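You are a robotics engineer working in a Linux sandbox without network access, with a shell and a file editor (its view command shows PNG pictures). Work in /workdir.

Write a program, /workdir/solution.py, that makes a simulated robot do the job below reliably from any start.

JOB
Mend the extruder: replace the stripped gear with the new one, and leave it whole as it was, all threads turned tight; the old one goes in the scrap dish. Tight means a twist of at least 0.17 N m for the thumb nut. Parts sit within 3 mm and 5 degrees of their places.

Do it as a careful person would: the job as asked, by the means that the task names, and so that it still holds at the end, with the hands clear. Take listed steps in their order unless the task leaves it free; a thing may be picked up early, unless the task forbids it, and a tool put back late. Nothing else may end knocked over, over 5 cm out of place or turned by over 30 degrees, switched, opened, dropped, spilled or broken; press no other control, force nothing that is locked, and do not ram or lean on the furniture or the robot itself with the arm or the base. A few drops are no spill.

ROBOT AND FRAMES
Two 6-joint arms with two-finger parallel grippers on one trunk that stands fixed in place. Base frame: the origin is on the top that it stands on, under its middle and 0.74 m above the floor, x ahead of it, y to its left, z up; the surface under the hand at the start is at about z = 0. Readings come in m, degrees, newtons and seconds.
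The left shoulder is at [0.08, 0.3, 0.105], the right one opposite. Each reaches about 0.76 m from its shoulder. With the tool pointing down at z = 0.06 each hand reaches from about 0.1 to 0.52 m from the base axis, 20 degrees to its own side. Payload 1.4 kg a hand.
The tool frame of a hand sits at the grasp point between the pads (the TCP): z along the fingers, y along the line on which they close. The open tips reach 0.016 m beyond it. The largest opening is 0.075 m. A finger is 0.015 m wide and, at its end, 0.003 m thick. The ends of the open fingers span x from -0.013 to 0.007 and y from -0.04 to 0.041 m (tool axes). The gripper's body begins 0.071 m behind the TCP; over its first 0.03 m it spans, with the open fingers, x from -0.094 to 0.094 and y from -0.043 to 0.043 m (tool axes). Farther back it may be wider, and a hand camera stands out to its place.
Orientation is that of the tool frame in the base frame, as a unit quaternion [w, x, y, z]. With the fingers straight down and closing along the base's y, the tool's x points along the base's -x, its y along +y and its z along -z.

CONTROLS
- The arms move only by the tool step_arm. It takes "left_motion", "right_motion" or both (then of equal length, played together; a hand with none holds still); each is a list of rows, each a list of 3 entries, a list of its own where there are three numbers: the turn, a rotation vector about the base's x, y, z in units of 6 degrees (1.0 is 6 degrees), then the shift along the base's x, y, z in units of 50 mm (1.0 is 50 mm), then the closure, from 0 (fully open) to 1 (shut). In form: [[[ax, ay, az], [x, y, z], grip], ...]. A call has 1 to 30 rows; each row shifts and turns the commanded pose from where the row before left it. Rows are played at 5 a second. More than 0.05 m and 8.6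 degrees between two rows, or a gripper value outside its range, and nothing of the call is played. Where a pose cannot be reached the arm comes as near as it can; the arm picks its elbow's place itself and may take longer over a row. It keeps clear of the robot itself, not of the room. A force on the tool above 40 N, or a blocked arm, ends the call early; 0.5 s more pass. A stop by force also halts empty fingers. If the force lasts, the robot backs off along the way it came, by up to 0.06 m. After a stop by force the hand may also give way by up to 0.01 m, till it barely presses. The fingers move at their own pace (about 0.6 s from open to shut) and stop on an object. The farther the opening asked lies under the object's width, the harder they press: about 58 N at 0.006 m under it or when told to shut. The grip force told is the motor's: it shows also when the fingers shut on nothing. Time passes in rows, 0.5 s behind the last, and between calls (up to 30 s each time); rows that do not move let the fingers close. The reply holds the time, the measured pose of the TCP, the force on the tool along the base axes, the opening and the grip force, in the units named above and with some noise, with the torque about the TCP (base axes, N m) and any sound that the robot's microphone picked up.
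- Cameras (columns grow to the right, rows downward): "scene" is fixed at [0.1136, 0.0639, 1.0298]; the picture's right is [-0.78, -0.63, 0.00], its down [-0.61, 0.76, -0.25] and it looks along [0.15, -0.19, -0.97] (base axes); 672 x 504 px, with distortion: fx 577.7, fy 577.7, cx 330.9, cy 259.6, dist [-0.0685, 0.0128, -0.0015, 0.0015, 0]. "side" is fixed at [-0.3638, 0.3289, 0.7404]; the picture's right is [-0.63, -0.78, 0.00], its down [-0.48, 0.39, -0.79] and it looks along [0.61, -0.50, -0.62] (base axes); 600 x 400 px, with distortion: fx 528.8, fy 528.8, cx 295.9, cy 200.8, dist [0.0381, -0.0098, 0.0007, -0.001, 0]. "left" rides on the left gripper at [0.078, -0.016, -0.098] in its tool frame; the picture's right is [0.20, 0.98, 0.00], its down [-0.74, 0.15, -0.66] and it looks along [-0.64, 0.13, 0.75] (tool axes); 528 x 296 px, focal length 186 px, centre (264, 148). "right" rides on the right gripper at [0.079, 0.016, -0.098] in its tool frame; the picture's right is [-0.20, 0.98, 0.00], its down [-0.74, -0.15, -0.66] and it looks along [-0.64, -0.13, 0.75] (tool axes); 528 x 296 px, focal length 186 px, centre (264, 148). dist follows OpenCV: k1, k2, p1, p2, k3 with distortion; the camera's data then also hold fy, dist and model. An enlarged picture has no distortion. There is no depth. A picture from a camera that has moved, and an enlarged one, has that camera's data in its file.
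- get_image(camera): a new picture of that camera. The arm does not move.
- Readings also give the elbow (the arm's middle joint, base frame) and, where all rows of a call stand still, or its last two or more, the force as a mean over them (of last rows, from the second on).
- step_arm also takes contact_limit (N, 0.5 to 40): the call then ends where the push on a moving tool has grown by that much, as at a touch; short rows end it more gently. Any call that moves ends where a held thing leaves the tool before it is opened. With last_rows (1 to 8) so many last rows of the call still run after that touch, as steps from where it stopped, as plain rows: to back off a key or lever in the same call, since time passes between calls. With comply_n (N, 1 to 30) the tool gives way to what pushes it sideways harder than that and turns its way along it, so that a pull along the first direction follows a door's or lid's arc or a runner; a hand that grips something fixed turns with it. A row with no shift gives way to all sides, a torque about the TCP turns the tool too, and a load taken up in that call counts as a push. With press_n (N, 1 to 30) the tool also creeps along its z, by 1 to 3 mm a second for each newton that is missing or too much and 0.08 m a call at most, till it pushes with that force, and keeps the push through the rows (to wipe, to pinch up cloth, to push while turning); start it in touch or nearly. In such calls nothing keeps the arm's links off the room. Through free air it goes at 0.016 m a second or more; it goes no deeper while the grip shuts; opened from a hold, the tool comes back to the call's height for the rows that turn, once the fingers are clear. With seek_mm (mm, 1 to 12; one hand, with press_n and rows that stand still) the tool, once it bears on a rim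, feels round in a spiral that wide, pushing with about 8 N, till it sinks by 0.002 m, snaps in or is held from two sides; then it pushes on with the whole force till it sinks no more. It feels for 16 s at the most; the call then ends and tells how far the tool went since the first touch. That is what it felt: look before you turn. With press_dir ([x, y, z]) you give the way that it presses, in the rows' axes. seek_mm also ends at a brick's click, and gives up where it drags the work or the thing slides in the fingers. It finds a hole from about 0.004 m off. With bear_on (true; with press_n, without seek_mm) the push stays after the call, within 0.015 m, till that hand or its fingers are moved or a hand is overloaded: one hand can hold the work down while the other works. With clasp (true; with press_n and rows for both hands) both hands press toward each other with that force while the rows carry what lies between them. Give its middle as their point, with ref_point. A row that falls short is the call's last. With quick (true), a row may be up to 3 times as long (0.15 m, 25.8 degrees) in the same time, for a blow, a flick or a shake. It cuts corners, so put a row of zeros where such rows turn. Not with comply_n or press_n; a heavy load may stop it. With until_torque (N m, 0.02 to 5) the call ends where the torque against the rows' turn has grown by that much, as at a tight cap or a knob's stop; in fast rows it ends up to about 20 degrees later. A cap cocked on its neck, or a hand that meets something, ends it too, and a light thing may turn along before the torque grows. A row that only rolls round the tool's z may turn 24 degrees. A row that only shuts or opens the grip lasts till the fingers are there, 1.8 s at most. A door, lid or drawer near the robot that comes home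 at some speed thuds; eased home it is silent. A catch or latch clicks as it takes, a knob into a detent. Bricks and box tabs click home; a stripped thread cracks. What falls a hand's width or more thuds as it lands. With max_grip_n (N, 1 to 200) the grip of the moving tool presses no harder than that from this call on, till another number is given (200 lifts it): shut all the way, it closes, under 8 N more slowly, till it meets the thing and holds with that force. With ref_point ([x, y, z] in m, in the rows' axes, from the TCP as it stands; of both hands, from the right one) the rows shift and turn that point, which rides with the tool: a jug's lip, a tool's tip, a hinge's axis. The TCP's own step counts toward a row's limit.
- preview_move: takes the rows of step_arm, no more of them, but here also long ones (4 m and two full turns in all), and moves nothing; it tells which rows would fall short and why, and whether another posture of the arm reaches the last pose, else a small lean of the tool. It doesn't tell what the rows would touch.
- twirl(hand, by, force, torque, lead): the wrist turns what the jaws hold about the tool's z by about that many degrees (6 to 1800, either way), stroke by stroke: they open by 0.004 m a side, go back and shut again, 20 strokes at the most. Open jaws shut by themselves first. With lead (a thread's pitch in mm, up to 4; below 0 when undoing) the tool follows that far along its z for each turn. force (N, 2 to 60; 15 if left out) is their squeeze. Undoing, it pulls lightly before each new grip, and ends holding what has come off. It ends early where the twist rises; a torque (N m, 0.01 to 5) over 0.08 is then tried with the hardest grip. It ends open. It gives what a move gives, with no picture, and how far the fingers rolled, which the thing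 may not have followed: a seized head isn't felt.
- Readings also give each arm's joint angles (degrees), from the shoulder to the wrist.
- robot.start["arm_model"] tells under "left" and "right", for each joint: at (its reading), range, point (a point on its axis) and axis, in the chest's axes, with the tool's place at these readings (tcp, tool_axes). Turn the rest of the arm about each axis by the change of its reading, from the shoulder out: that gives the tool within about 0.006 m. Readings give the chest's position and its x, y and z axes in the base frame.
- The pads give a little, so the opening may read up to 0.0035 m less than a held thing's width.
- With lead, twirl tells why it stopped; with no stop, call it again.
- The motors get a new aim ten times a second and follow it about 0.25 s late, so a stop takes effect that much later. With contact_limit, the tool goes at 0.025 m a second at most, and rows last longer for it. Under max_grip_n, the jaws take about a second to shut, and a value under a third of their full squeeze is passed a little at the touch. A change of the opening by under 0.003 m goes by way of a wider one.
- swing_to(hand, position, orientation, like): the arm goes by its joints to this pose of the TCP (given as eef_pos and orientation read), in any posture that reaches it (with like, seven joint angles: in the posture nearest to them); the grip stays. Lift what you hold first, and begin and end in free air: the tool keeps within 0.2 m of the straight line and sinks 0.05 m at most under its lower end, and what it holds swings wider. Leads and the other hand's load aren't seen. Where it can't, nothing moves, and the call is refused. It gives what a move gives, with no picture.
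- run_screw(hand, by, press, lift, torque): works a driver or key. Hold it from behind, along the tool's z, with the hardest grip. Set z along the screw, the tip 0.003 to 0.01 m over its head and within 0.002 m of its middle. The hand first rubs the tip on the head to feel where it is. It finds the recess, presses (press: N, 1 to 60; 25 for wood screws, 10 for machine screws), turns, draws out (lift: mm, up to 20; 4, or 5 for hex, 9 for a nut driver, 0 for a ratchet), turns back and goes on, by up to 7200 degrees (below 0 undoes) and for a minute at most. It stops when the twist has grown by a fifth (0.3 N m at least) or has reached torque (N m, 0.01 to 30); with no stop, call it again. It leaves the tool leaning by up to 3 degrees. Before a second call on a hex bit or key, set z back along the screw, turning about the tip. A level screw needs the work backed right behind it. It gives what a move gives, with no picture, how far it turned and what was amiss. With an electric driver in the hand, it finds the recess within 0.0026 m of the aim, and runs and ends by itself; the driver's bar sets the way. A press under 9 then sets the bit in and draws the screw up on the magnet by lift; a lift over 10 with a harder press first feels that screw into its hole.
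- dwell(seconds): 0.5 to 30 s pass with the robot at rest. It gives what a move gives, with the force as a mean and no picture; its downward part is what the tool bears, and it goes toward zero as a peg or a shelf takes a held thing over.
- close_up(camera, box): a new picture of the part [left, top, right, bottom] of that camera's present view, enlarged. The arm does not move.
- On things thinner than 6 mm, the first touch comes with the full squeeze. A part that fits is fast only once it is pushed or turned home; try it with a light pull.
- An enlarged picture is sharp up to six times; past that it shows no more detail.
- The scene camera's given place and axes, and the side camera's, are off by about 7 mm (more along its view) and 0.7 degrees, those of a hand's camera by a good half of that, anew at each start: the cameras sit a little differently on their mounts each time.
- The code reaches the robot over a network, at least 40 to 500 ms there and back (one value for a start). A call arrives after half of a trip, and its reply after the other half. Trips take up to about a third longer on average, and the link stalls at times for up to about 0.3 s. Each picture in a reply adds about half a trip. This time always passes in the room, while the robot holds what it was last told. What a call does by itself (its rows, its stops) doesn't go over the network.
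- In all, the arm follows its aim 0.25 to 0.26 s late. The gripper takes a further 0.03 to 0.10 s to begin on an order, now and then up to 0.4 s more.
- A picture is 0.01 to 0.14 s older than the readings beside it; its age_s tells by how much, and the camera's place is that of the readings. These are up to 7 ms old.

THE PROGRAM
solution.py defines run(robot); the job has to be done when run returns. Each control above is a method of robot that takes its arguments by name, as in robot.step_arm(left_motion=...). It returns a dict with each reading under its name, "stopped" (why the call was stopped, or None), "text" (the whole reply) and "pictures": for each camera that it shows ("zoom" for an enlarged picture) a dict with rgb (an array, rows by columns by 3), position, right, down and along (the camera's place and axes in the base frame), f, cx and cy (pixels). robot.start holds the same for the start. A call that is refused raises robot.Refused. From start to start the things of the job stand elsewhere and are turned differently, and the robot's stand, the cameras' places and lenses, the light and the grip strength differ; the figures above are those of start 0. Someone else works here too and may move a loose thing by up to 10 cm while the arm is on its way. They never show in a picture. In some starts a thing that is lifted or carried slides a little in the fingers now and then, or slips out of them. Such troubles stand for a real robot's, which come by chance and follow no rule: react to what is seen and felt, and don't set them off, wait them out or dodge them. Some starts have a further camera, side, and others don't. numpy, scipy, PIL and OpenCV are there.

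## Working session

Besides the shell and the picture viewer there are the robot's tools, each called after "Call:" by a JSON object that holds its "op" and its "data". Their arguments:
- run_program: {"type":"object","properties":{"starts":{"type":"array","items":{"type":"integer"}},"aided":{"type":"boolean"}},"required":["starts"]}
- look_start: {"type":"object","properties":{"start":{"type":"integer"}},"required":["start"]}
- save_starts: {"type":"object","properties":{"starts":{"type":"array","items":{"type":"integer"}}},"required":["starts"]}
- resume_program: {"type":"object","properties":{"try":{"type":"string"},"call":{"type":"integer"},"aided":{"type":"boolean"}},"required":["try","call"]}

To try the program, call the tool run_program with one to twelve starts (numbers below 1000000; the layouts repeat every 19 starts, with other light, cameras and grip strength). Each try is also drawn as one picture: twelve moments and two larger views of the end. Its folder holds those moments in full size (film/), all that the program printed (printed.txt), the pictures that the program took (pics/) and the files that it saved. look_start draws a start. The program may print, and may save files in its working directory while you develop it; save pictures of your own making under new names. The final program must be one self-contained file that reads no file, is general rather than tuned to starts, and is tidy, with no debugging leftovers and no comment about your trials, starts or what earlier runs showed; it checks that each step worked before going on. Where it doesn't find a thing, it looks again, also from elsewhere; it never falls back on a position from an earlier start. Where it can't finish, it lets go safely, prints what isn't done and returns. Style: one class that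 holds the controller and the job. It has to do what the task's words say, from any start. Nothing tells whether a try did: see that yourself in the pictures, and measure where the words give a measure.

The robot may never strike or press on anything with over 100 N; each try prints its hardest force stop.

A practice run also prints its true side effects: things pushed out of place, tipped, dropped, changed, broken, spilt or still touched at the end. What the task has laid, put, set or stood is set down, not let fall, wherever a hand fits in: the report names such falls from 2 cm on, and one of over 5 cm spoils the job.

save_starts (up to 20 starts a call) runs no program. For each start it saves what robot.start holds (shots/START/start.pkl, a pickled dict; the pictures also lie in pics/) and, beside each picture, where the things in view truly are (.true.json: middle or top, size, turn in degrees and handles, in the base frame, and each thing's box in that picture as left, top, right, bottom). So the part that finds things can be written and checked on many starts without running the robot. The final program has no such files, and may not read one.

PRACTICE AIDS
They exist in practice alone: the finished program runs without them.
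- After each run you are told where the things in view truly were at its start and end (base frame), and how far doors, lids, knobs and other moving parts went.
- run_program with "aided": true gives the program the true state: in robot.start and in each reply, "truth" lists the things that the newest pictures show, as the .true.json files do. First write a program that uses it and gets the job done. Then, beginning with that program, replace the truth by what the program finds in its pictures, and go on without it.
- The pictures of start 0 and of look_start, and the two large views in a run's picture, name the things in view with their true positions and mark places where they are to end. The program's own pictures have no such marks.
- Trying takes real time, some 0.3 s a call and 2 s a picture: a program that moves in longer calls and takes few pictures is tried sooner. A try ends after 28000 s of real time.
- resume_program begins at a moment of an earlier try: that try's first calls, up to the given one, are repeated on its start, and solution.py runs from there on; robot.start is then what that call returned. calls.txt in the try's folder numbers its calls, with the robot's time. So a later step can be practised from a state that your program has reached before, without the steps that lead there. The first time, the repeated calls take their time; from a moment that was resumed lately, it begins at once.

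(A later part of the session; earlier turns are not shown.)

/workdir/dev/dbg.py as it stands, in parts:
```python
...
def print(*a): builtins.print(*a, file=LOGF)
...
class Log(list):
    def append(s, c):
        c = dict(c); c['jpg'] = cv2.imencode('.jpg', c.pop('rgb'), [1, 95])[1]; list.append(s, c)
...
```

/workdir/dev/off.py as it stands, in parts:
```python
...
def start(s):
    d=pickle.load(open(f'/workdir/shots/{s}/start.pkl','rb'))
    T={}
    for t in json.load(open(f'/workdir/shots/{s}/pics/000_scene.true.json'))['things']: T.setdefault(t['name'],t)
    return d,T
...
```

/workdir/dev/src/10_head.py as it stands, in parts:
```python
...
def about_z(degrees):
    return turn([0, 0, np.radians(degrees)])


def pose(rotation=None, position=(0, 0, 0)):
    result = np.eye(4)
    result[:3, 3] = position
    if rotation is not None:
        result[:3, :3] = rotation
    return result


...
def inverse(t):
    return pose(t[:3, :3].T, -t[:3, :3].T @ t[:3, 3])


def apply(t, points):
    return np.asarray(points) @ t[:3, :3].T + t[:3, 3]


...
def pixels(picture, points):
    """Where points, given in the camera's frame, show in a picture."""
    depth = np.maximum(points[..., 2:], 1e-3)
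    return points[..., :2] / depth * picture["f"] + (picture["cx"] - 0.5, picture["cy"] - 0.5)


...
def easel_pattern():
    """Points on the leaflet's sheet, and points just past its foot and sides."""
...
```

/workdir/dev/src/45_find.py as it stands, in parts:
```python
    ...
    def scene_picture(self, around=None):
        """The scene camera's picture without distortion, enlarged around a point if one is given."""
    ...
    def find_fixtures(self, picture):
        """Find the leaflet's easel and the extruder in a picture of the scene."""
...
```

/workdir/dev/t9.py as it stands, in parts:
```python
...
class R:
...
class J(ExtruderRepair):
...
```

```bash
cd /workdir/dev; cat src/45_find.py src/50_plan.py
```

```text
    # Finding things by their colours

    def scene_picture(self, around=None):
        """The scene camera's picture without distortion, enlarged around a point if one is given."""
        whole = self.robot.start["pictures"]["scene"]
        size = np.array(whole["rgb"].shape[1::-1])
        box = np.r_[0, 0, size]
        if around is not None:
            middle = np.clip(pixels(whole, apply(inverse(camera_pose(whole)), around)), size / 8, size * 7 / 8)
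            box = np.r_[middle - size / 8, middle + size / 8]
        picture = self.robot.close_up(camera="scene", box=box.round().astype(int).tolist())["pictures"]["zoom"]
        return dict(picture, pose=camera_pose(picture))

    def bodies(self, without=None):
        """The corners of the convex bodies that are known to stand on the table."""
        shapes = [(self.dish.pose, DISH_WALLS)] * (without is not self.dish)
        if self.extruder is not None:
            shapes.append((self.extruder, FRAME + INSIDE))
            shapes += [(self.where(part), part.solids) for part in self.parts if part is not without]
        bodies = [apply(where, corners(solid)) for where, solids in shapes if where is not None for solid in solids]
        if self.easel is not None:
            bodies.append(apply(self.easel, [(x, *side) for x in (-EASEL_HALF, EASEL_HALF) for side in EASEL]))
        return bodies

    @staticmethod
    def shows(picture, part, where):
        """Whether a picture has a part's colour where that part is taken to be."""
        places = pixels(picture, apply(inverse(picture["pose"]) @ where, part.pattern[0]))
        return sample(colours(picture)[part.colour], places[None]).mean() > 0.3

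    def locate(self, picture, mask, ground, inside, around, allowed):
        """Search for the level pose at which a pattern fits a mask best, with `ground` about it.
        `allowed` tells which rows of x, y and heading may be. Returns the pose and its score."""
        rows, columns = np.nonzero(mask > 0.5)
        if len(rows) < 20:
            return None, 0.0
        pick = self.random.integers(len(rows), size=20000)
        rays = np.c_[columns[pick] + 0.5 - picture["cx"], rows[pick] + 0.5 - picture["cy"],
                     np.full(len(pick), picture["f"])] @ picture["pose"][:3, :3].T
        eye, view = picture["pose"][:3, 3], inverse(picture["pose"])
        rays = rays[rays[:, 2] < 0]
        draws = np.c_[eye[:2] + rays[:, :2] * (inside[:, 2].mean() - eye[2]) / rays[:, 2:],
                      self.random.uniform(-np.pi, np.pi, len(rays))]
        draws = draws[allowed(draws)][:5000]
        if not len(draws):
            return None, 0.0
        layers = cv2.copyMakeBorder(cv2.GaussianBlur(np.dstack([mask, ground]), (0, 0), 0.8), 1, 1, 1, 1,
                                    cv2.BORDER_CONSTANT, value=(0.3, 0.3))
        x, y, z = np.vstack([inside, around]).T
        size = np.abs(inside[:, :2]).max()
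        for width in (0.25, 0.12, 0.06, 0.03, 0.015, 0):
            cos, sin = np.cos(draws[:, 2:]), np.sin(draws[:, 2:])
            points = np.stack(np.broadcast_arrays(draws[:, :1] + cos * x - sin * y,
                                                  draws[:, 1:2] + sin * x + cos * y, z), -1)
            seen = sample(layers, pixels(picture, apply(view, points)) + 1)
            colour, (spill, floor) = seen[:, :len(inside), 0].mean(1), seen[:, len(inside):].mean(1).T
            score = colour * (1 - spill) * (0.5 + 0.5 * floor) * allowed(draws)
            best = draws[np.argsort(-score)[:50]]
            draws = np.vstack([best, np.repeat(best, 20, 0) + self.random.normal(0, width, (20 * len(best), 3))
                               * (size, size, 1)])
        return pose(turn([0, 0, best[0, 2]]), (*best[0, :2], 0)), score.max()

    @staticmethod
    def before_robot(draws):
        return (draws[:, 0] > -0.02) & (draws[:, 0] < 0.62) & (np.abs(draws[:, 1]) < 0.6)

    @staticmethod
    def unhidden(picture, mask, bodies):
        """A mask without the places at which some bodies show."""
        mask = mask.copy()
        for body in bodies:
            seen = apply(inverse(picture["pose"]), body)
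            if seen[:, 2].max() > 0.01:
                cv2.fillConvexPoly(mask, cv2.convexHull(np.clip(pixels(picture, seen), -2e4, 2e4).astype(np.int32)), 0)
        return mask

    def find_fixtures(self, picture):
        """Find the leaflet's easel and the extruder in a picture of the scene."""
        def facing_robot(draws):
            distance = np.hypot(*draws[:, :2].T)
            away = (draws[:, 1] * np.cos(draws[:, 2]) - draws[:, 0] * np.sin(draws[:, 2])) / distance
            return (draws[:, 0] > 0.1) & (distance > 0.3) & (distance < 0.8) & (away > 0.35)

        masks = colours(picture)
        paper = np.maximum(masks["white"], 0.7 * (1 - masks["table"]))
        easel, score = self.locate(picture, paper, masks["table"], *easel_pattern(), facing_robot)
        self.easel, self.extruder = easel if score > 0.4 else None, None
        cover = self.unhidden(picture, np.maximum(masks["warm"], masks["teal"]), self.bodies())
        where, score = self.locate(picture, cover, 1 - masks["white"],
                                   *(apply(self.cover.seat, points) for points in self.cover.pattern),
                                   self.before_robot)
        if score > 0.55:
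            self.extruder = where

    def measure_extruder(self):
        """Measure in an enlarged picture which way the extruder stands. Returns whether that worked."""
        picture = self.scene_picture(apply(self.extruder, (0, 0, 0.06)))
        view, teal = inverse(picture["pose"]), colours(picture)["teal"]
        knob = apply(self.knob.seat, self.knob.pattern[0])
        self.extruder = max((self.extruder, self.extruder @ turned(180)),
                            key=lambda where: sample(teal, pixels(picture, apply(view @ where, knob))[None]).mean())
        found = self.fit(picture, self.extruder_shape(), view @ self.extruder,
                         spread([0.003, 0.003, 0.008], [0.7, 0.7, 2]))
        if found.share < 0.5:
            return False
        seen, eye = picture["pose"] @ found.pose, picture["pose"][:3, 3]
        self.extruder = pose(about_z(heading(seen)), eye + (seen[:3, 3] - eye) * eye[2] / (eye[2] - seen[2, 3]))
        return True

    def floor_at(self, position):
        """The height of what a thing stands on there."""
        if self.dish.pose is None:
            return 0.0
        x, y, _ = np.abs(apply(inverse(self.dish.pose), position))
        return DISH_FLOOR if x < DISH.a and y < DISH.b else 0.0

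    def spot(self, picture, thing):
        """Look for a loose thing in a picture, and note where it lies. Returns whether it shows."""
        masks = colours(picture)
        mask = self.unhidden(picture, masks[thing.colour], self.bodies(without=thing))
        before = thing.pose

        def allowed(draws):
            near = True if before is None else np.hypot(*(draws[:, :2] - before[:2, 3]).T) < 0.14
            return self.before_robot(draws) & near

        where, score = self.locate(picture, mask, np.maximum(masks["table"], masks["red"]), *thing.pattern, allowed)
        if score < (0.45 if before is None else 0.6):
            return False
        if thing is not self.dish:
            where = shift(z=self.floor_at(where[:3, 3])) @ where
        if before is not None and before[:3, 0] @ where[:3, 0] < 0:
            where = where @ turned(180)
        if before is None or np.linalg.norm(where[:2, 3] - before[:2, 3]) > 0.008 or (
                thing.kind in (None, COVER) and before[:3, 0] @ where[:3, 0] < 0.99):
            thing.pose = where
        return True

    def look_round(self):
        """Note which of the things that lie about have been moved."""
        picture = self.scene_picture()
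        for thing in (self.dish, *self.parts):
            if thing.pose is not None:
                self.spot(picture, thing)

    def find(self, thing):
        """Look for a thing whose place is not known, from more and more places."""
        for arm in self.arms:
            if not arm.resting and self.spot(self.hand_picture(arm), thing):
                return
        if self.spot(self.scene_picture(), thing):
            return
        for arm in self.arms:
            self.go_to_rest(arm)
        if self.spot(self.scene_picture(), thing):
            return
        for arm in (self.worker, self.other(self.worker)):
            for radius, inward, roll in ((0.22, -25, 0), (0.22, 20, 0), (0.22, 65, 0), (0.3, 75, 60), (0.36, 45, -70),
                                         (0.36, 45, 0), (0.36, 45, 80), (0.3, 15, 70)):
                side = -np.sign(arm.points[0, 1])
                position = np.r_[arm.points[0, :2], 0.16] + about_z(side * inward) @ [radius, 0, 0]
                view = self.leaning(arm, pointing_down(position, side * (inward + roll)))
                if view is not None and self.clearance(arm, view, self.obstacles(arm)) > 0.025:
                    self.travel(arm, view)
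                    if self.spot(self.hand_picture(arm), thing) or self.spot(self.scene_picture(), thing):
                        return
        raise Trouble(f"the {thing.name} is nowhere to be seen")

    # Keeping clear

    def obstacles(self, arm, without=None):
        """The faces of all that a hand keeps clear of: the things, the trunk, the arms'
        feet and the other hand at rest."""
        robot = [Solid(0, 0, 0.06, None, 0, 0.06), Solid(0, 0, 0.05, None, 0, 1),
                 *(Solid(*each.points[0, :2], 0.08, None, 0, 0.4) for each in self.arms)]
        other = apply(self.other(arm).rest, corners(Solid(0, 0, 0.105, 0.09, -0.3, 0.025)))
        return [faces(body) for body in (*self.bodies(without), *map(corners, robot), other)]

    def hand_points(self, opening):
        finger = self.finger_skin + (0, opening / 2, 0)
        return np.vstack([finger, finger * (1, -1, 1), self.hand_skin])

    def clearance(self, arm, tool, obstacles):
        """How far the hand, as it is now and with what it holds, would be from any obstacle."""
        points = self.hand_points(max(arm.opening, self.width(arm)))
        if arm.holds:
            points = np.vstack([points, *(apply(arm.holds.in_hand, solid_skin(solid)) for solid in arm.holds.solids)])
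        return gaps(obstacles, apply(tool, points)).min()

    def working_room(self, tool, part, obstacles):
        """The clearance of a hand opened round a part. The fingertips, which the camera
        guides, need less of it than the rest."""
        points = self.hand_points(part.kind.width + 0.016)
        return (gaps(obstacles, apply(tool, points)) * np.interp(points[:, 2], (-0.01, 0.016), (1, 4))).min()

    def above(self, arm, tool, least=0.02):
        """The lowest pose over a given one from which the hand can move freely."""
        obstacles = self.obstacles(arm)
        raised = [shift(z=height) @ tool for height in np.arange(least, 0.2 - tool[2, 3], 0.005)] or [tool]
        rooms = np.minimum([self.clearance(arm, each, obstacles) for each in raised], 0.014)
        goal = self.leaning(arm, raised[np.argmax(rooms > rooms.max() - 0.001)])
        if goal is None:
            raise Trouble(f"the {arm.name} hand does not get over {tool[:3, 3].round(3)}")
        return goal

    def ways(self, arm, goal):
        """Ways to a pose as lists of joint readings: the low and direct ones first."""
        ends = self.aim(arm), goal
        last = self.joints_for(arm, goal, 0.5)
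        if last is None:
            raise Trouble(f"the {arm.name} hand does not reach {goal[:3, 3].round(3)}")
        for pulled_in in (False, True):
            for height in (0.06, 0.10, 0.135, 0.16, 0.19):
                vias = [end.copy() for end in ends]
                for via in vias:
                    via[2, 3] = max(via[2, 3], height)
                if pulled_in:
                    middle = np.mean([self.bearing(arm, end[:3, 3]) for end in ends])
                    position = np.r_[arm.points[0, :2], height] + about_z(middle) @ [0.22, 0, 0]
                    vias.insert(1, pointing_down(position, middle))
                vias = [self.leaning(arm, via) for via in vias]
                if all(via is not None for via in vias):
                    yield [*(self.joints_for(arm, via) for via in vias), last]
        yield [last]

    def travel(self, arm, goal):
        """Go to a pose through free air, by the first way that keeps well clear of everything."""
        self.go_to_rest(self.other(arm))
        self.go_round(arm, goal)

    def go_round(self, arm, goal):
        obstacles = self.obstacles(arm)
        wanted = 0.013 if arm.calibrated else 0.025
        ends = [self.clearance(arm, end, obstacles) for end in (self.aim(arm), goal)]
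        best = np.inf, None, None
        for way in self.ways(arm, goal):
            stations = [a + (b - a) * k for a, b in zip([arm.aim, *way], way)
                        for k in np.linspace(0, 1, int(np.abs(b - a).max() / 0.04) + 2)[1:]]
            rooms = np.array([self.clearance(arm, self.tool_at(arm, angles), obstacles) for angles in stations])
            lack = (np.maximum(wanted - rooms, 0) ** 2).sum()
            if lack < best[0]:
                best = lack, way, rooms.min()
            if rooms.min() > min(wanted, *ends) - 0.001 and np.sum(rooms < wanted) < 8:
                best = lack, way, rooms.min()
                break
        if best[2] < min(0.004, ends[0] - 0.002):
            raise Trouble(f"no clear way leads the {arm.name} hand to {goal[:3, 3].round(3)}")
        self.follow(arm, best[1])

    def go_to_rest(self, arm):
        if not arm.resting:
            self.go_round(arm, arm.rest)
            arm.resting = True

    # Choosing grips and places

    @staticmethod
    def grip_on(part, lean=0, roll=0):
        """A part's pose in a hand that grips it, with the fingers leaning forward by some degrees."""
        rotation = about_z(roll) @ turn([0, -np.radians(lean), 0]) @ DOWN
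        contact = np.array([0, 0, part.kind.grip - 0.01 + 0.005 * abs(np.sin(np.radians(lean)))])
        return inverse(pose(rotation, contact - 0.01 * rotation[:, 2]))

    def best_pose(self, arm, part, places, in_hand, obstacles, lift=0.02, least=0.005):
        """Of some poses of a part, the one at which a hand that holds it so has most room,
        and can lift it. Returns the tool's pose there, or None."""
        best, best_merit = None, -np.inf
        for place in places:
            tool = place @ inverse(in_hand)
            roll = (heading(tool @ pose(DOWN)) - self.bearing(arm, tool[:3, 3]) + 180) % 360 - 180
            penalty = 0.006 * (roll / 100) ** 2
            if abs(roll) > 135 or 0.02 - penalty <= best_merit:
                continue
            room = self.working_room(tool, part, obstacles)
            merit = min(room, 0.02) - penalty
            if room > least and merit > best_merit and all(
                    self.joints_for(arm, shift(z=z) @ tool, 3) is not None for z in (lift, 0)):
                best, best_merit = tool, merit
        return best

    @staticmethod
    def all_round(part, where):
        """The poses that are the same to a part as a given one."""
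        return [where] if part.kind is COVER else [where @ turned(yaw) for yaw in range(0, 360, 10)]

    def seat_pose(self, arm, part, in_hand):
        """The tool's pose when it holds a part on its seat, or None if it cannot."""
        return self.best_pose(arm, part, self.all_round(part, self.extruder @ part.seat), in_hand,
                              self.obstacles(arm, part), lift=part.kind.pin + 0.005)

    def dish_pose(self, arm, part, in_hand):
        """The tool's pose when it holds a part on the floor of the dish, or None if it cannot."""
        obstacles = self.obstacles(arm, part)
        for x, y in ((0, 0), (0.018, 0), (-0.018, 0), (0, 0.01), (0, -0.01)):
            places = self.all_round(part, self.dish.pose @ shift(x, y, DISH_FLOOR))
            tool = self.best_pose(arm, part, places, in_hand, obstacles, lift=0.035, least=0.01)
            if tool is not None:
                return tool
        return None

    def useful_grips(self, arm, part):
        """The grips with which a hand can bring a part to where it has to go."""
        if part is self.old_gear:
            grips = (self.grip_on(part, lean) for lean in (0, 12, 24, -15))
            return [grip for grip in grips if self.dish_pose(arm, part, grip) is not None]
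        grips = (self.grip_on(part, 0, roll) for roll in ((0, 180) if part.kind is COVER else (0,)))
        return [grip for grip in grips if arm is self.worker and self.seat_pose(arm, part, grip) is not None]

    def free_places(self, part):
        """Poses for a part on bare table, the roomiest and those near the extruder first."""
        obstacles = self.obstacles(self.worker, part)
        table = colours(self.overview)["table"]
        footprint = np.vstack(part.pattern) * (1, 1, 0)
        places = [pose(about_z(yaw), (x, y, 0)) for x in np.arange(0.06, 0.46, 0.02) for y in np.arange(-0.4, 0.41, 0.02)
                  for yaw in (range(0, 180, 30) if part.kind is COVER else (0,))]
        points = np.array([apply(place, footprint) for place in places])
        bare = sample(table, pixels(self.overview, apply(inverse(self.overview["pose"]), points))).mean(1) > 0.97
        merits = {i: min(gaps(obstacles, points[i] + (0, 0, 0.004)).min(), 0.045)
                  - 0.05 * np.linalg.norm(places[i][:2, 3] - self.extruder[:2, 3]) for i in np.flatnonzero(bare)}
        return [places[i] for i in sorted(merits, key=merits.get, reverse=True) if merits[i] > 0]

    def parking_pose(self, arm, taker):
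        """The tool's pose for setting its part down where a hand, `taker`, can take it up well."""
        part = arm.holds
        obstacles, takers_obstacles = self.obstacles(arm, part), self.obstacles(taker, part)
        grips = self.useful_grips(taker, part)
        places = [place for place in self.free_places(part)
                  if all(0.18 < np.linalg.norm(place[:2, 3] - each.points[0, :2]) < reach
                         for each, reach in ((arm, 0.55), (taker, 0.42)))]
        for least in (0.018, 0.008):
            for place in places[:150]:
                for where in [place, place @ turned(180)] if part.kind is COVER else [place]:
                    around = self.all_round(part, where)[::2]
                    tool = self.best_pose(arm, part, around, part.in_hand, obstacles, 0.03, least)
                    if tool is not None and any(self.best_pose(taker, part, around, grip, takers_obstacles, 0.04, least)
                                                is not None for grip in grips):
                        return tool
        raise Trouble(f"there is no free place for the {part.name}")

    def swing(self, arm, nut):
        """The least and the greatest heading between which a hand can turn a nut."""
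        obstacles = self.obstacles(arm, nut)
        middle = apply(self.extruder @ nut.seat, (0, 0, NUT.grip))
        runs = [[]]
        for yaw in self.bearing(arm, middle) + np.arange(-120, 121, 10):
            tool = pointing_down(middle, yaw)
            if self.working_room(tool, nut, obstacles) > 0.008 and all(
                    self.joints_for(arm, shift(z=z) @ tool, 3) is not None for z in (0, NUT.pin + 0.007)):
                runs[-1].append(yaw)
            else:
                runs.append([])
        run = max(runs, key=len)
        if len(run) < 5:
            raise Trouble(f"there is no room to turn the {nut.name}")
        spare = max(run[-1] - run[0] - 170, 0) / 2
        return run[0] + spare, run[-1] - spare
```

```bash
cd /workdir/dev; cat src/60_handle.py src/70_job.py src/90_run.py; cat dbg.py mk.sh t9.py
```

```text
    # Taking hold and letting go

    def calibrate(self, arm):
        """Learn where a hand's camera sits, and the arm's errors from three views of the extruder."""
        self.go_to_rest(self.other(arm))
        obstacles = self.obstacles(arm)
        ahead = self.bearing(arm, self.extruder[:3, 3])
        views, tips_found = 0, False
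        arm.opening = FULL_OPENING
        for attempt, roll in enumerate((0, 40, -40, 20, -20, 60, -60)):
            if not tips_found:
                self.go_round(arm, shift(z=-0.02 * (attempt % 4)) @ arm.rest @ turned(roll))
                tips_found = self.find_fingertips(arm)
        if not tips_found:
            raise Trouble(f"the {arm.name} camera does not make out its fingertips")
        for roll in (0, 45, -45, 20, -20, 70, -70):
            for back in np.arange(0, 0.2, 0.03):
                position = apply(self.extruder, (0, 0, 0.165)) - about_z(ahead + roll) @ [back, 0, 0]
                view = self.leaning(arm, pointing_down(position, ahead + roll), 16)
                if view is not None and self.clearance(arm, view, obstacles) > 0.028:
                    self.go_round(arm, view)
                    self.sight_extruder(arm)
                    views, arm.calibrated = views + 1, True
                    break
            if views == 3:
                break
        arm.calibrated = True

    def reach_round(self, arm, part, tool):
        """Bring the open fingers round a part, guided by the camera."""
        def look():
            if not part.mounted:
                self.sight_lying(arm, part)
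            else:
                self.sight_extruder(arm)
            return self.where(part) @ on_part

        on_part = inverse(self.where(part)) @ tool
        arm.opening = part.kind.width + 0.016
        self.travel(arm, self.above(arm, tool))
        self.settle(arm, shift(z=0.02) @ look(), 0.0015)
        self.settle(arm, look(), 0.001)
        self.settle(arm, look(), 0.001)

    def take_hold(self, arm, part):
        """Shut the fingers on a part that is between them."""
        roll = 0 if part.kind is COVER else heading(self.tool(arm) @ pose(DOWN)) - heading(self.where(part))
        in_hand = inverse(self.tool(arm)) @ self.where(part) @ turned(roll)
        in_hand[1, 3] = 0
        self.set_opening(arm, 0, rest=2)
        if not -0.004 < self.width(arm) - part.kind.width < 0.002:
            self.set_opening(arm, part.kind.width + 0.016)
            part.pose = None
            raise Trouble(f"the fingers did not shut on the {part.name}")
        arm.holds, part.in_hand, part.pose, part.mounted = part, in_hand, None, False

    def let_go(self, arm):
        """Open the fingers round the part that they hold, without pressing on it."""
        part = arm.holds
        self.relax(arm)
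        arm.holds = None
        self.set_opening(arm, part.kind.width + 0.014)

    def pick_up(self, arm, part, tool):
        self.reach_round(arm, part, tool)
        self.take_hold(arm, part)
        self.rise(arm, 0.02)
        self.sight_held(arm)

    def set_down(self, arm, tool):
        """Stand the held part on the table or in the dish, and let go of it."""
        part = arm.holds
        where = tool @ part.in_hand
        self.travel(arm, self.above(arm, tool))
        self.sight_held(arm)
        for height, within in ((0.02, 0.004), (0.006, 0.002)):
            self.settle(arm, shift(z=height) @ where @ inverse(part.in_hand), within)
        if not self.lower(arm, 0.02):
            raise Trouble(f"the {part.name} meets nothing to stand on")
        stands = self.tool(arm) @ part.in_hand
        part.pose = pose(about_z(heading(stands)), (*stands[:2, 3], where[2, 3]))
        self.let_go(arm)
        self.rise(arm, 0.025)
        self.sight_lying(arm, part)

    def park(self, arm, taker):
        self.look_round()
        self.set_down(arm, self.parking_pose(arm, taker))

    def fetch(self, part, takers):
        """Get a part into one of some hands, gripped so that this hand can bring it to where it
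        has to go. A part that lies awkwardly is first moved to a better place. Returns that hand's arm."""
        for _ in range(3):
            if part.pose is None:
                self.find(part)
            else:
                self.look_round()
            useful = [(arm, grip) for arm in takers for grip in self.useful_grips(arm, part)]
            if not useful:
                raise Trouble(f"no hand gets to the place for the {part.name}")
            others = [(arm, self.grip_on(part, lean, roll)) for lean in (0, 15, -15, 30, -30) for arm in self.arms
                      for roll in ((0, 180) if part.kind is COVER else (0,))]
            for number, (arm, grip) in enumerate(useful + others):
                tool = self.best_pose(arm, part, self.all_round(part, part.pose), grip, self.obstacles(arm, part),
                                      least=0.008)
                if tool is not None:
                    break
            else:
                raise Trouble(f"no hand gets at the {part.name}")
            if not arm.calibrated:
                self.calibrate(arm)
            self.pick_up(arm, part, tool)
            if number < len(useful):
                return arm
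            self.park(arm, useful[0][0])
        raise Trouble(f"the {part.name} cannot be gripped well")

    # Pins and threads

    def draw_off(self, arm, part):
        """Draw the held part up off its pin. Returns False, and stays down, if it holds fast."""
        start, free = self.aim(arm), self.push(arm)
        for height in np.arange(0.005, part.kind.pin - part.raised + 0.01, 0.005):
            self.move(arm, shift(z=height) @ start, touching=True)
            if free - self.push(arm) > (12 if part.kind is NUT else 28):
                self.move(arm, start, touching=True)
                return False
        arm.aim, part.raised = arm.angles, 0.0
        return True

    def stroke(self, arm, nut, yaw, opening, height=0.0, **options):
        """Set the fingers to an opening, and then turn the hand about a nut to a heading."""
        arm.opening = opening
        middle = apply(self.where(nut), (0, 0, NUT.grip + height))
        return self.move(arm, pointing_down(middle, yaw), grip_first=True, **options)

    def turn_nut(self, arm, nut, start, end, **options):
        """Turn a nut by one stroke between two headings. Returns whether a torque limit ended it."""
        rise = PITCH * (end - start) / 360
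        stopped = self.stroke(arm, nut, end, NUT.width - 0.005, rise - 0.001 * (end < start), roll=0.28, rest=0,
                              touching=True, **options)
        if abs(self.width(arm) - NUT.width) > 0.003:
            raise Trouble(f"the fingers do not hold the {nut.name}")
        nut.raised = np.clip(nut.raised + rise * (not stopped), 0, NUT.stop)
        return stopped

    def wind_back(self, arm, nut, yaw, look=False):
        """Open the fingers, and turn back round a nut for the next stroke."""
        self.stroke(arm, nut, yaw, NUT.width + 0.012, roll=0.3, rest=1)
        if look and not self.sight_mounted(arm, nut):
            raise Trouble(f"the {nut.name} does not sit straight on its stud")

    def unscrew(self, arm, nut):
        """Undo a nut, and draw it off its stud."""
        low, high = self.swing(arm, nut)
        self.reach_round(arm, nut, pointing_down(apply(self.where(nut), (0, 0, NUT.grip)), low))
        for count in range(1, int(12 * 360 / (high - low))):
            free = nut.raised > NUT.stop - 0.0004
            self.turn_nut(arm, nut, low, high)
            if free:
                self.take_hold(arm, nut)
                if self.draw_off(arm, nut):
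                    return
                arm.holds, nut.mounted = None, True
            self.wind_back(arm, nut, low, look=count % 4 == 0)
        raise Trouble(f"the {nut.name} does not come off")

    def screw_down(self, arm, nut):
        """Run a nut down its thread and turn it tight, beginning with the fingers round it."""
        low, high = self.swing(arm, nut)
        for count in range(int(12 * 360 / (high - low))):
            self.wind_back(arm, nut, high, look=count % 4 == 0)
            if self.turn_nut(arm, nut, high, low, until_torque=0.2) or self.twist(arm) > 0.2:
                self.wind_back(arm, nut, high, look=True)
                if self.tighten(arm, nut, high, low):
                    return
        raise Trouble(f"the {nut.name} does not get tight")

    def tighten(self, arm, nut, high, low):
        """Turn a nut in small steps, reading the twist. Returns whether it has got tight."""
        self.settle(arm, pointing_down(apply(self.where(nut), (0, 0, NUT.grip)), high), 0.001)
        self.set_opening(arm, 0, rest=2)
        yaw, twists = high, [0.0]
        while yaw > max(low, high - (100 if max(twists) > 0.18 else 45)):
            yaw -= 10 if twists[-1] < 0.2 else 5
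            self.move(arm, pointing_down(self.aim(arm)[:3, 3], yaw), touching=True)
            first = self.twist(arm)
            self.set_opening(arm, 0)
            twists.append((first + self.twist(arm)) / 2)
            if twists[-1] > 0.25 and nut.raised > 0.0012:
                self.relax(arm)
                raise Trouble(f"the {nut.name} jams before it is down")
            slipping = len(twists) > 5 and min(twists[-5:]) > TIGHT_ENOUGH
            if twists[-1] > TIGHT or slipping:
                print(f"The {nut.name} is tight, at {twists[-1]:.2f} N m on the wrist.")
                return True
        return False

    def line_up(self, arm, part, where):
        """Bring the held part to a pose over its pin, checking with the camera."""
        for _ in range(3):
            self.sight_held(arm)
            self.sight_extruder(arm)
            tool = where @ inverse(part.in_hand)
            miss = difference(tool, self.tool(arm))
            if np.hypot(*miss[:2]) < 0.0006 and abs(miss[2]) < 0.0015 and np.linalg.norm(miss[3:]) < 0.015:
                return
            self.settle(arm, tool, 0.0005)

    def held_height(self, arm, part):
        """How far over its seat the held part is."""
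        self.relax(arm)
        self.sight_held(arm)
        self.sight_extruder(arm)
        return (inverse(self.extruder @ part.seat) @ self.tool(arm) @ part.in_hand)[2, 3]

    def lead_on(self, arm, part, tool):
        """Lead the held part onto its pin, and down as far as it slides."""
        kind = part.kind
        seated = self.extruder @ part.seat
        if kind is not COVER:
            seated = seated @ turned(heading(tool @ part.in_hand) - heading(seated))
        over = shift(z=kind.pin + 0.004) @ seated
        self.travel(arm, self.above(arm, over @ inverse(part.in_hand), least=0.008))
        self.sight_held(arm)
        self.sight_extruder(arm)
        self.settle(arm, shift(z=0.003) @ over @ inverse(part.in_hand), 0.001)
        for x, y in ((0, 0), (0, 0), (1, 0), (-1, 0), (0, 1), (0, -1), (1, 1), (-1, -1), (1, -1), (-1, 1)):
            self.line_up(arm, part, over @ shift(0.0011 * x, 0.0011 * y))
            self.lower(arm, kind.pin + 0.014, force=9 if kind is KNOB else 6)
            height = self.held_height(arm, part)
            for wiggle in (4, -8, 8, -4, 10, -10):
                if height < kind.stop + 0.001 or height > kind.pin - 0.0015:
                    break
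                self.lower(arm, height + 0.008, force=10)
                self.move(arm, self.aim(arm) @ turned(wiggle / (8 if kind is COVER else 1)), touching=True)
                self.lower(arm, height + 0.004, force=4)
                height = self.held_height(arm, part)
            if height < kind.stop + 0.001:
                return
            part.raised = min(height, kind.pin)
            if not self.draw_off(arm, part):
                break
        raise Trouble(f"the {part.name} does not go onto its pin")

    # The job

    def survey(self):
        """Draw the arms back, and find the extruder, the dish and the new gear."""
        self.find_fixtures(self.scene_picture())
        for arm in self.arms:
            self.go_to_rest(arm)
        for outward in (0, 15, 30):
            for arm in self.arms if outward else ():
                foot = shift(*arm.points[0])
                self.go_round(arm, foot @ turned(outward * np.sign(foot[1, 3])) @ inverse(foot) @ arm.rest)
            self.overview = self.scene_picture()
            self.find_fixtures(self.overview)
            if self.extruder is not None and self.measure_extruder():
                break
        else:
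            raise Trouble("the extruder is nowhere to be seen")
        self.worker = min(self.arms, key=lambda arm: np.linalg.norm(self.extruder[:2, 3] - arm.points[0, :2]))
        for thing in (self.dish, self.new_gear):
            if not self.spot(self.overview, thing):
                self.find(thing)
        self.calibrate(self.worker)

    def pull_off(self, part):
        """Get a mounted part off its pin and into the working hand."""
        arm = self.worker
        if part.kind is NUT:
            self.unscrew(arm, part)
        else:
            grips = self.useful_grips(arm, part) if part.kind is COVER else [self.grip_on(part)]
            tool = self.seat_pose(arm, part, grips[0]) if grips else None
            if tool is None:
                raise Trouble(f"the hand does not get at the {part.name}")
            self.reach_round(arm, part, shift(z=part.raised) @ tool)
            self.take_hold(arm, part)
            if not self.draw_off(arm, part):
                part.mounted = True
                self.let_go(arm)
                raise Trouble(f"the {part.name} holds fast")
        self.sight_held(arm)

    def take_off(self, part):
        """Take a part off the extruder, and set it aside."""
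        if part.mounted:
            self.pull_off(part)
        for arm in self.arms:
            if arm.holds:
                self.park(arm, self.worker)
        if part.pose is None:
            self.find(part)

    def scrap(self, part):
        """Take a part off the extruder, and stand it in the dish."""
        if part.mounted:
            self.pull_off(part)
        arm = next((arm for arm in self.arms if arm.holds), None)
        self.look_round()
        if self.dish.pose is None:
            self.find(self.dish)
        if arm and self.dish_pose(arm, part, part.in_hand) is None:
            self.park(arm, self.other(arm) if self.useful_grips(self.other(arm), part) else arm)
            arm = None
        if arm is None and part.pose is None:
            self.find(part)
        if arm or not self.floor_at(part.pose[:3, 3]):
            arm = arm or self.fetch(part, self.arms)
            self.travel(arm, self.above(arm, self.dish_pose(arm, part, part.in_hand), least=0.04))
            before = self.dish.pose
            if not self.spot(self.hand_picture(arm), self.dish):
                self.dish.pose = None
                raise Trouble("the dish is not where it was")
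            if self.dish.pose is not before:
                raise Trouble("the dish has been moved")
            self.set_down(arm, self.dish_pose(arm, part, part.in_hand))
        if not self.floor_at(part.pose[:3, 3]):
            raise Trouble(f"the {part.name} is not in the dish")

    def put_on(self, part):
        """Put a part on its seat; a nut is turned tight."""
        arm = self.worker
        if part.mounted:
            self.pull_off(part)
        for each in self.arms:
            if each.holds and (each is not arm or tilt(part.in_hand) > 6
                               or self.seat_pose(arm, part, part.in_hand) is None):
                self.park(each, arm)
        if not arm.holds:
            self.fetch(part, [arm])
        if part.kind is NUT:
            low, high = self.swing(arm, part)
            tool = pointing_down(apply(self.extruder @ part.seat, (0, 0, NUT.grip)), high)
        else:
            tool = self.seat_pose(arm, part, part.in_hand)
        if tool is None:
            raise Trouble(f"the {part.name} is not gripped well")
        self.lead_on(arm, part, tool)
        if part.kind is KNOB:
            self.lower(arm, 0.012, force=13)
        part.mounted, part.raised = True, part.kind.stop
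        self.let_go(arm)
        if part.kind is NUT:
            self.screw_down(arm, part)
            self.relax(arm)
            self.set_opening(arm, NUT.width + 0.014)
        self.rise(arm, 0.02)
        if not self.sight_mounted(arm, part) or part.raised > 0.0012:
            raise Trouble(f"the {part.name} is not down on its seat")
        part.raised = 0.0

    def finish(self):
        """Draw the hands clear, and see that the old gear is still in the dish."""
        for arm in self.arms:
            self.go_to_rest(arm)
        self.look_round()
        if not self.floor_at(self.old_gear.pose[:3, 3]):
            self.scrap(self.old_gear)
            for arm in self.arms:
                self.go_to_rest(arm)

    def back_off(self, part):
        """After a trouble, get the hands clear, and see whether a lost part has stayed on its pin."""
        for arm in self.arms:
            if arm.resting or self.extruder is None:
                continue
            self.relax(arm)
            if not arm.holds:
                self.set_opening(arm, max(arm.opening, self.width(arm) + 0.012 * (arm.opening < self.width(arm))))
            self.move(arm, self.above(arm, self.tool(arm), least=0.01), pace=0.01)
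            lost = part and not (part.mounted or arm.holds or part.pose is not None)
            if lost and arm is self.worker and np.linalg.norm(
                    (inverse(self.extruder @ part.seat) @ self.tool(arm))[:2, 3]) < 0.02:
                part.mounted, part.raised = True, part.kind.stop
                part.mounted = self.sight_mounted(arm, part)

    def attempt(self, step, *parts):
        """Do a step of the job, and take it up again where it goes wrong."""
        failure = None
        for _ in range(8):
            try:
                if failure:
                    self.back_off(parts[0] if parts else None)
                return step(*parts)
            except (Trouble, self.robot.Refused) as trouble:
                print(f"Trouble: {trouble}.")
                failure = trouble
        raise Trouble(failure)

    def give_up(self):
        """Set down whatever is held, and draw the hands clear as far as that can be done."""
        for arm in self.arms:
            for step in (lambda: self.back_off(None), lambda: arm.holds and self.park(arm, self.worker),
                         lambda: self.go_to_rest(arm)):
                try:
                    step()
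                except (Trouble, self.robot.Refused) as trouble:
                    print(f"Trouble: {trouble}.")

    def run(self):
        steps = [("find the things", self.survey)]
        steps += [(f"take off the {part.name}", self.take_off, part) for part in (self.knob, *self.nuts, self.cover)]
        steps += [("put the stripped gear in the scrap dish", self.scrap, self.old_gear)]
        steps += [(f"put on the {part.name}", self.put_on, part)
                  for part in (self.new_gear, self.cover, *self.nuts, self.knob)]
        steps += [("draw the hands clear", self.finish)]
        for number, (name, *step) in enumerate(steps):
            try:
                self.attempt(*step)
            except Trouble:
                self.give_up()
                print("Not done: " + "; ".join(step[0] for step in steps[number:]) + ".")
                return
            print(f"Done: {name}.")


def run(robot):
    ExtruderRepair(robot).run()


import pickle, time, os
import builtins
LOGF = open('log.txt', 'w', buffering=1)
def print(*a): builtins.print(*a, file=LOGF)
np.set_printoptions(suppress=True, linewidth=200)
class Spy:
    def __init__(s, robot, job, start=None):
        s._r = robot; s._j = job; s.start = start or robot.start; s.Refused = robot.Refused; s.n = 0
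    def __getattr__(s, name):
        def f(**k):
            s.n += 1
            return getattr(s._r, name)(**k)
        return f
class Log(list):
    def append(s, c):
        c = dict(c); c['jpg'] = cv2.imencode('.jpg', c.pop('rgb'), [1, 95])[1]; list.append(s, c)
class Dev(ExtruderRepair):
    def __init__(s, robot, ck=None):
        s.log = Log(); s.loud = False
        d = pickle.load(open(ck, 'rb')) if ck else None
        start = (d.pop('start', None) or pickle.load(open('/workdir/shots/0/start.pkl', 'rb'))) if ck else None
        super().__init__(Spy(robot, s, start))
        if ck: s.robot.n = d.pop('n'); s.__dict__.update(d)
    def show(s, arm, tag=''):
        l = s.state; h = arm.name; T = s.tool(arm)
        if s.extruder is not None: T = inverse(s.extruder) @ T
        ex = {k: v for k, v in l.items() if not (k.startswith(('left_', 'right_', 'chest', 'left joints', 'right joints')) or k in ('text', 'time', 'pictures', 'stopped', 'truth'))}
        print(f"#{s.robot.n} {l['time']:.0f}s {h[0]} {tag}", (T[:3, 3] * 1000).round(1), f"y{heading(T @ pose(DOWN)):.1f} t{tilt(T):.1f}", 'd', (difference(s.aim(arm), s.tool(arm))[:3] * 1000).round(1), 'F', l.get(h + '_mean force', l[h + '_wrist_force']), 'Tz', l[h + '_ft_torque'][2], 'w', l[h + '_width'], l[h + '_finger_force'], l['stopped'] or '', ex or '')
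    def snap(s, cam, box=None, tag=''):
        c = dict(s.robot.close_up(camera=cam, box=box or [0, 0, 528, 296])['pictures']['zoom']); c['tag'] = tag; s.log.append(c); return c
    def fit(s, picture, solids, seen_as, doubt, screens=(), **k):
        f = super().fit(picture, solids, seen_as, doubt, screens, **k)
        e = s.visible_edges(picture, solids, f.pose, screens)[0]
        tag = f"#{s.robot.n} n{len(solids)} sh{f.share:.2f}"
        s.log.append(dict(picture, tag=tag, fit=([tuple(x) for x in solids], seen_as, doubt, screens), pose=f.pose, edges=e, k=k))
        if s.loud: print(f'   fit[{len(s.log)-1}]', tag, len(e), 'step', (f.step[:3] * 1000).round(1), np.degrees(f.step[3:]).round(1))
        return f
    def find_fingertips(s, arm):
        ok = super().find_fingertips(arm)
        print('tips', arm.name, ok, ((arm.mount - arm.nominal_mount)[:3, 3] * 1000).round(1)); return ok
    def held(s, arm, tag=''):
        T = arm.holds.in_hand; print('   held', tag, arm.holds.name, (T[:3, 3] * 1000).round(1), 'axis', np.degrees(T[:2, 2]).round(1), 'yaw', round(heading(T), 1))
    def settle(s, arm, goal, *a, **k):
        n = s.robot.n; super().settle(arm, goal, *a, **k); m = difference(goal, s.tool(arm))
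        if s.loud: print('   settle', s.robot.n - n, (m[:3] * 1000).round(1), np.degrees(m[3:]).round(1))
    def dump(s): pickle.dump(list(s.log), open('log.pkl', 'wb'))
    def ckpt(s, name):
        print('CKPT', name, s.robot.n)
        pickle.dump({k: v for k, v in s.__dict__.items() if k not in ('robot', 'log', 'loud')} | {'n': s.robot.n, 'start': dict(s.robot.start)}, open(f'ck_{name}.pkl', 'wb'))
#!/bin/bash
# usage: mk.sh [experiment file]
cd /workdir/dev
if [ -n "$1" ]; then cat src/[1-8]*.py dbg.py "$1" > ../solution.py; else cat src/*.py > ../solution.py; fi
python3 -m py_compile ../solution.py && rm -rf ../__pycache__
from off import *
src=''.join(open(f).read() for f in sorted(glob.glob('src/[2-8]*.py'))); exec(src)
class R:
    def __init__(s,d): s.start=d
    def close_up(s,camera,box):
        p=undist(s.start['pictures'][camera]); k=672/(box[2]-box[0]); q=dict(p)
        q['rgb']=cv2.resize(p['rgb'][box[1]:box[3],box[0]:box[2]],None,fx=k,fy=k,interpolation=cv2.INTER_CUBIC); q['f']=p['f']*k; q['cx']=(p['cx']-box[0])*k; q['cy']=(p['cy']-box[1])*k
        return {'pictures':{'zoom':q}}
class J(ExtruderRepair):
    def locate(s,*a):
        r=super().locate(*a); s.sc.append(round(float(r[1]),2)); return r
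if __name__=='__main__':
  for n in range(19):
    d,T=start(n); t=time.time(); j=J(R(d)); j.sc=[]; p=j.scene_picture(); j.find_fixtures(p)
    ok=j.extruder is not None and j.measure_extruder()
    j.spot(p,j.dish); j.spot(p,j.new_gear)
    def e(w,name,mod=360): return None if w is None else (*((w[:2,3]-T[name]['centre'][:2])*1000).round().astype(int).tolist(),round((heading(w)-T[name]['yaw']+mod/2)%mod-mod/2))
    print(n,j.sc,ok,'L',e(j.easel,'leaflet'),'E',e(j.extruder,'extruder cover'),'D',e(j.dish.pose,'scrap dish',180),'G',e(j.new_gear.pose,'new gear',1),round(time.time()-t,1))
```

```bash
cd /workdir/dev; cat off.py mont.py last.sh; python3 t9.py; ls /workdir /workdir/shots/2 /workdir/shots/2/pics
```

```text
import pickle,json,glob,sys,time
exec(open('/workdir/dev/src/10_head.py').read())
np.set_printoptions(suppress=True,linewidth=200)
def start(s):
    d=pickle.load(open(f'/workdir/shots/{s}/start.pkl','rb'))
    T={}
    for t in json.load(open(f'/workdir/shots/{s}/pics/000_scene.true.json'))['things']: T.setdefault(t['name'],t)
    return d,T
def undist(p):
    if 'dist' not in p: return p
    K=np.array([[p['f'],0,p['cx']-.5],[0,p.get('fy',p['f']),p['cy']-.5],[0,0,1]])
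    q=dict(p); q['rgb']=cv2.undistort(p['rgb'],K,np.array(p['dist'])); q.pop('dist'); return q
import sys,pickle,cv2,numpy as np
def mont(ims,path,cols=3,w=660,labels=None):
    out=[]
    for i,im in enumerate(ims):
        h=int(w*296/528)
        k=min(w/im.shape[1],h/im.shape[0]); a=cv2.resize(im,None,fx=k,fy=k,interpolation=cv2.INTER_AREA if k<1 else cv2.INTER_LINEAR)
        c=np.zeros((h,w,3),np.uint8); c[:a.shape[0],:a.shape[1]]=a[:h,:w]
        if labels: cv2.putText(c,str(labels[i]),(4,16),0,0.55,(0,255,255),2)
        out.append(c)
    while len(out)%cols: out.append(out[0]*0)
    cv2.imwrite(path,np.vstack([np.hstack(out[i:i+cols]) for i in range(0,len(out),cols)]))
def load(p):
    L=pickle.load(open(p,'rb'))
    for c in L:
        if 'jpg' in c: c['rgb']=cv2.imdecode(c['jpg'],1)
    return L
if __name__=='__main__':
    L=load(sys.argv[1])
    idx=eval(sys.argv[2]) if len(sys.argv)>2 else range(len(L))
    idx=[i for i in idx if i<len(L)]
    cols=int(sys.argv[3]) if len(sys.argv)>3 else 3
    def dr(c):
        im=cv2.resize(c['rgb'][:,:,::-1],None,fx=2,fy=2,interpolation=cv2.INTER_CUBIC)
        for u in c.get('edges',[]): cv2.circle(im,(int(u[0]*2+1),int(u[1]*2+1)),1,(255,0,255),-1)
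        return im
    mont([dr(L[i]) for i in idx],'/tmp/m1.png',cols,min(900,1800//cols),[f"{i} {L[i]['tag']}" for i in idx])
#!/bin/bash
ls -d /workdir/runs/*/ | sort -V | tail -1
0 [0.94, 0.79, 0.8, 0.95] True L (-5, 6, 0) E (-3, 7, 0) D (-3, 7, -1) G (-3, 7, 0) 0.9
1 [0.63, 0.76, 0.77, 0.92] True L (1, 4, 2) E (0, 6, 1) D (5, 4, 0) G (1, 6, 0) 1.1
2 [0.54, 0.19, 0.81, 0.96] False L (-110, -93, 92) E None D (-5, -1, 1) G (-8, 0, 0) 0.4
3 [0.67, 0.78, 0.75, 0.93] True L (-10, 2, 1) E (-11, -2, 0) D (-10, -6, 0) G (-10, -3, 0) 1.1
4 [0.91, 0.75, 0.76, 0.91] True L (-1, -5, 0) E (-2, 0, 0) D (-4, -2, -1) G (-2, -1, 0) 1.0
5 [0.62, 0.31, 0.75, 0.94] False L (10, -128, 74) E None D (0, 16, -1) G (0, 18, 0) 0.4
6 [0.59, 0.68, 0.78, 0.93] True L (-11, -65, 2) E (-12, -11, 0) D (-9, -14, 1) G (-11, -11, 0) 1.1
7 [0.87, 0.79, 0.81, 0.84] True L (-10, -13, 1) E (-13, -12, 0) D (-9, -14, 1) G (-10, -11, 0) 1.1
8 [0.95, 0.75, 0.83, 0.98] True L (-4, 6, 0) E (-4, 8, -1) D (-6, 5, -1) G (-5, 6, 0) 1.1
9 [0.91, 0.77, 0.74, 0.97] True L (-2, 3, 0) E (-6, -2, 1) D (0, -6, 2) G (-4, -4, 0) 1.2
10 [0.71, 0.85, 0.79, 0.95] True L (14, 8, 0) E (11, 10, -1) D (10, 8, 0) G (12, 8, 0) 1.1
11 [0.93, 0.73, 0.73, 0.9] True L (-3, -5, 0) E (-4, -5, 0) D (-3, -5, 0) G (-2, -4, 0) 1.6
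12 [0.69, 0.77, 0.77, 0.91] True L (-2, -4, 1) E (-1, 1, 0) D (0, 0, 0) G (-1, -1, 0) 1.1
13 [0.89, 0.83, 0.78, 0.94] True L (-6, -3, 0) E (-4, 5, -1) D (-4, 4, 0) G (-3, 4, 0) 1.1
14 [0.69, 0.82, 0.76, 0.97] True L (-14, -1, 2) E (-10, 1, 0) D (-11, 3, -1) G (-11, 2, 0) 1.0
15 [0.86, 0.83, 0.8, 0.9] True L (-7, -26, 0) E (-8, -21, 0) D (-6, -21, 0) G (-8, -21, 0) 1.0
16 [0.77, 0.79, 0.76, 0.89] True L (13, -3, 1) E (11, 0, 0) D (10, 1, 1) G (11, 0, 0) 1.1
17 [0.89, 0.74, 0.7, 0.88] True L (12, 1, 0) E (14, 3, 0) D (14, 3, -1) G (14, 4, 0) 1.5
18 [0.82, 0.81, 0.81, 0.96] True L (8, 2, 1) E (6, 5, 0) D (7, 3, -1) G (6, 5, 0) 1.3
/workdir:
dev
pics
runs
shots
solution.py
start0

/workdir/shots/2:
pics
start.pkl

/workdir/shots/2/pics:
000_left.json
000_left.png
000_left.true.json
000_right.json
000_right.png
000_right.true.json
000_scene.json
000_scene.png
000_scene.true.json
000_side.json
000_side.png
000_side.true.json
```

```bash
cd /workdir/dev; cat > t10.py <<'E'
from t9 import *
ims=[]
for n in (2,5,6,1,3,12):
    d,T=start(n); j=J(R(d)); j.sc=[]; p=j.scene_picture(); j.find_fixtures(p)
    im=p['rgb'][:,:,::-1].copy()
    for w,c in ((j.easel,(0,0,255)),(pose(about_z(T['leaflet']['yaw']),(*T['leaflet']['centre'][:2],0)),(255,0,0))):
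        for pts,r in zip(easel_pattern(),(3,1)):
            for u in pixels(p,apply(inverse(p['pose'])@w,pts)): cv2.circle(im,tuple(int(x) for x in u),r,c,-1)
    ims.append(im)
for n in range(19):
    d,T=start(n); L=T['leaflet']; print(n,np.round(L['centre'],3),L['yaw'],round(np.degrees(np.arctan2(L['centre'][1],L['centre'][0]))+270-L['yaw'])%360, np.round(T['extruder cover']['centre'][:2],3))
cv2.imwrite('/tmp/a.png',np.vstack([np.hstack(ims[:3]),np.hstack(ims[3:])]))
E
python3 t10.py
```

```text
0 [ 0.531 -0.01   0.133] -72.0 341 [0.235 0.03 ]
1 [0.553 0.16  0.133] -72.0 358 [0.235 0.13 ]
2 [0.423 0.226 0.133] -105.0 43 [0.235 0.13 ]
3 [0.427 0.148 0.133] -90.0 19 [0.235 0.03 ]
4 [0.556 0.032 0.133] -88.0 1 [0.235 0.03 ]
5 [0.404 0.119 0.133] -96.0 22 [0.235 0.03 ]
6 [0.456 0.146 0.133] -90.0 18 [0.235 0.13 ]
7 [0.5   0.032 0.133] -94.0 8 [0.235 0.13 ]
8 [ 0.424 -0.002  0.133] -90.0 0 [0.235 0.13 ]
9 [ 0.489 -0.051  0.133] -84.0 348 [0.235 0.08 ]
10 [ 0.561 -0.045  0.133] -83.0 348 [0.235 0.03 ]
11 [0.528 0.02  0.133] -84.0 356 [0.235 0.03 ]
12 [0.528 0.133 0.133] -107.0 31 [0.235 0.13 ]
13 [ 0.549 -0.098  0.133] -103.0 3 [0.235 0.03 ]
14 [0.463 0.202 0.133] -97.0 31 [0.235 0.13 ]
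15 [0.463 0.063 0.133] -75.0 353 [0.235 0.03 ]
16 [0.503 0.137 0.133] -74.0 359 [0.185 0.13 ]
17 [ 0.56  -0.031  0.133] -147.0 54 [0.329 0.209]
18 [0.46  0.037 0.133] -81.0 356 [0.185 0.08 ]
```

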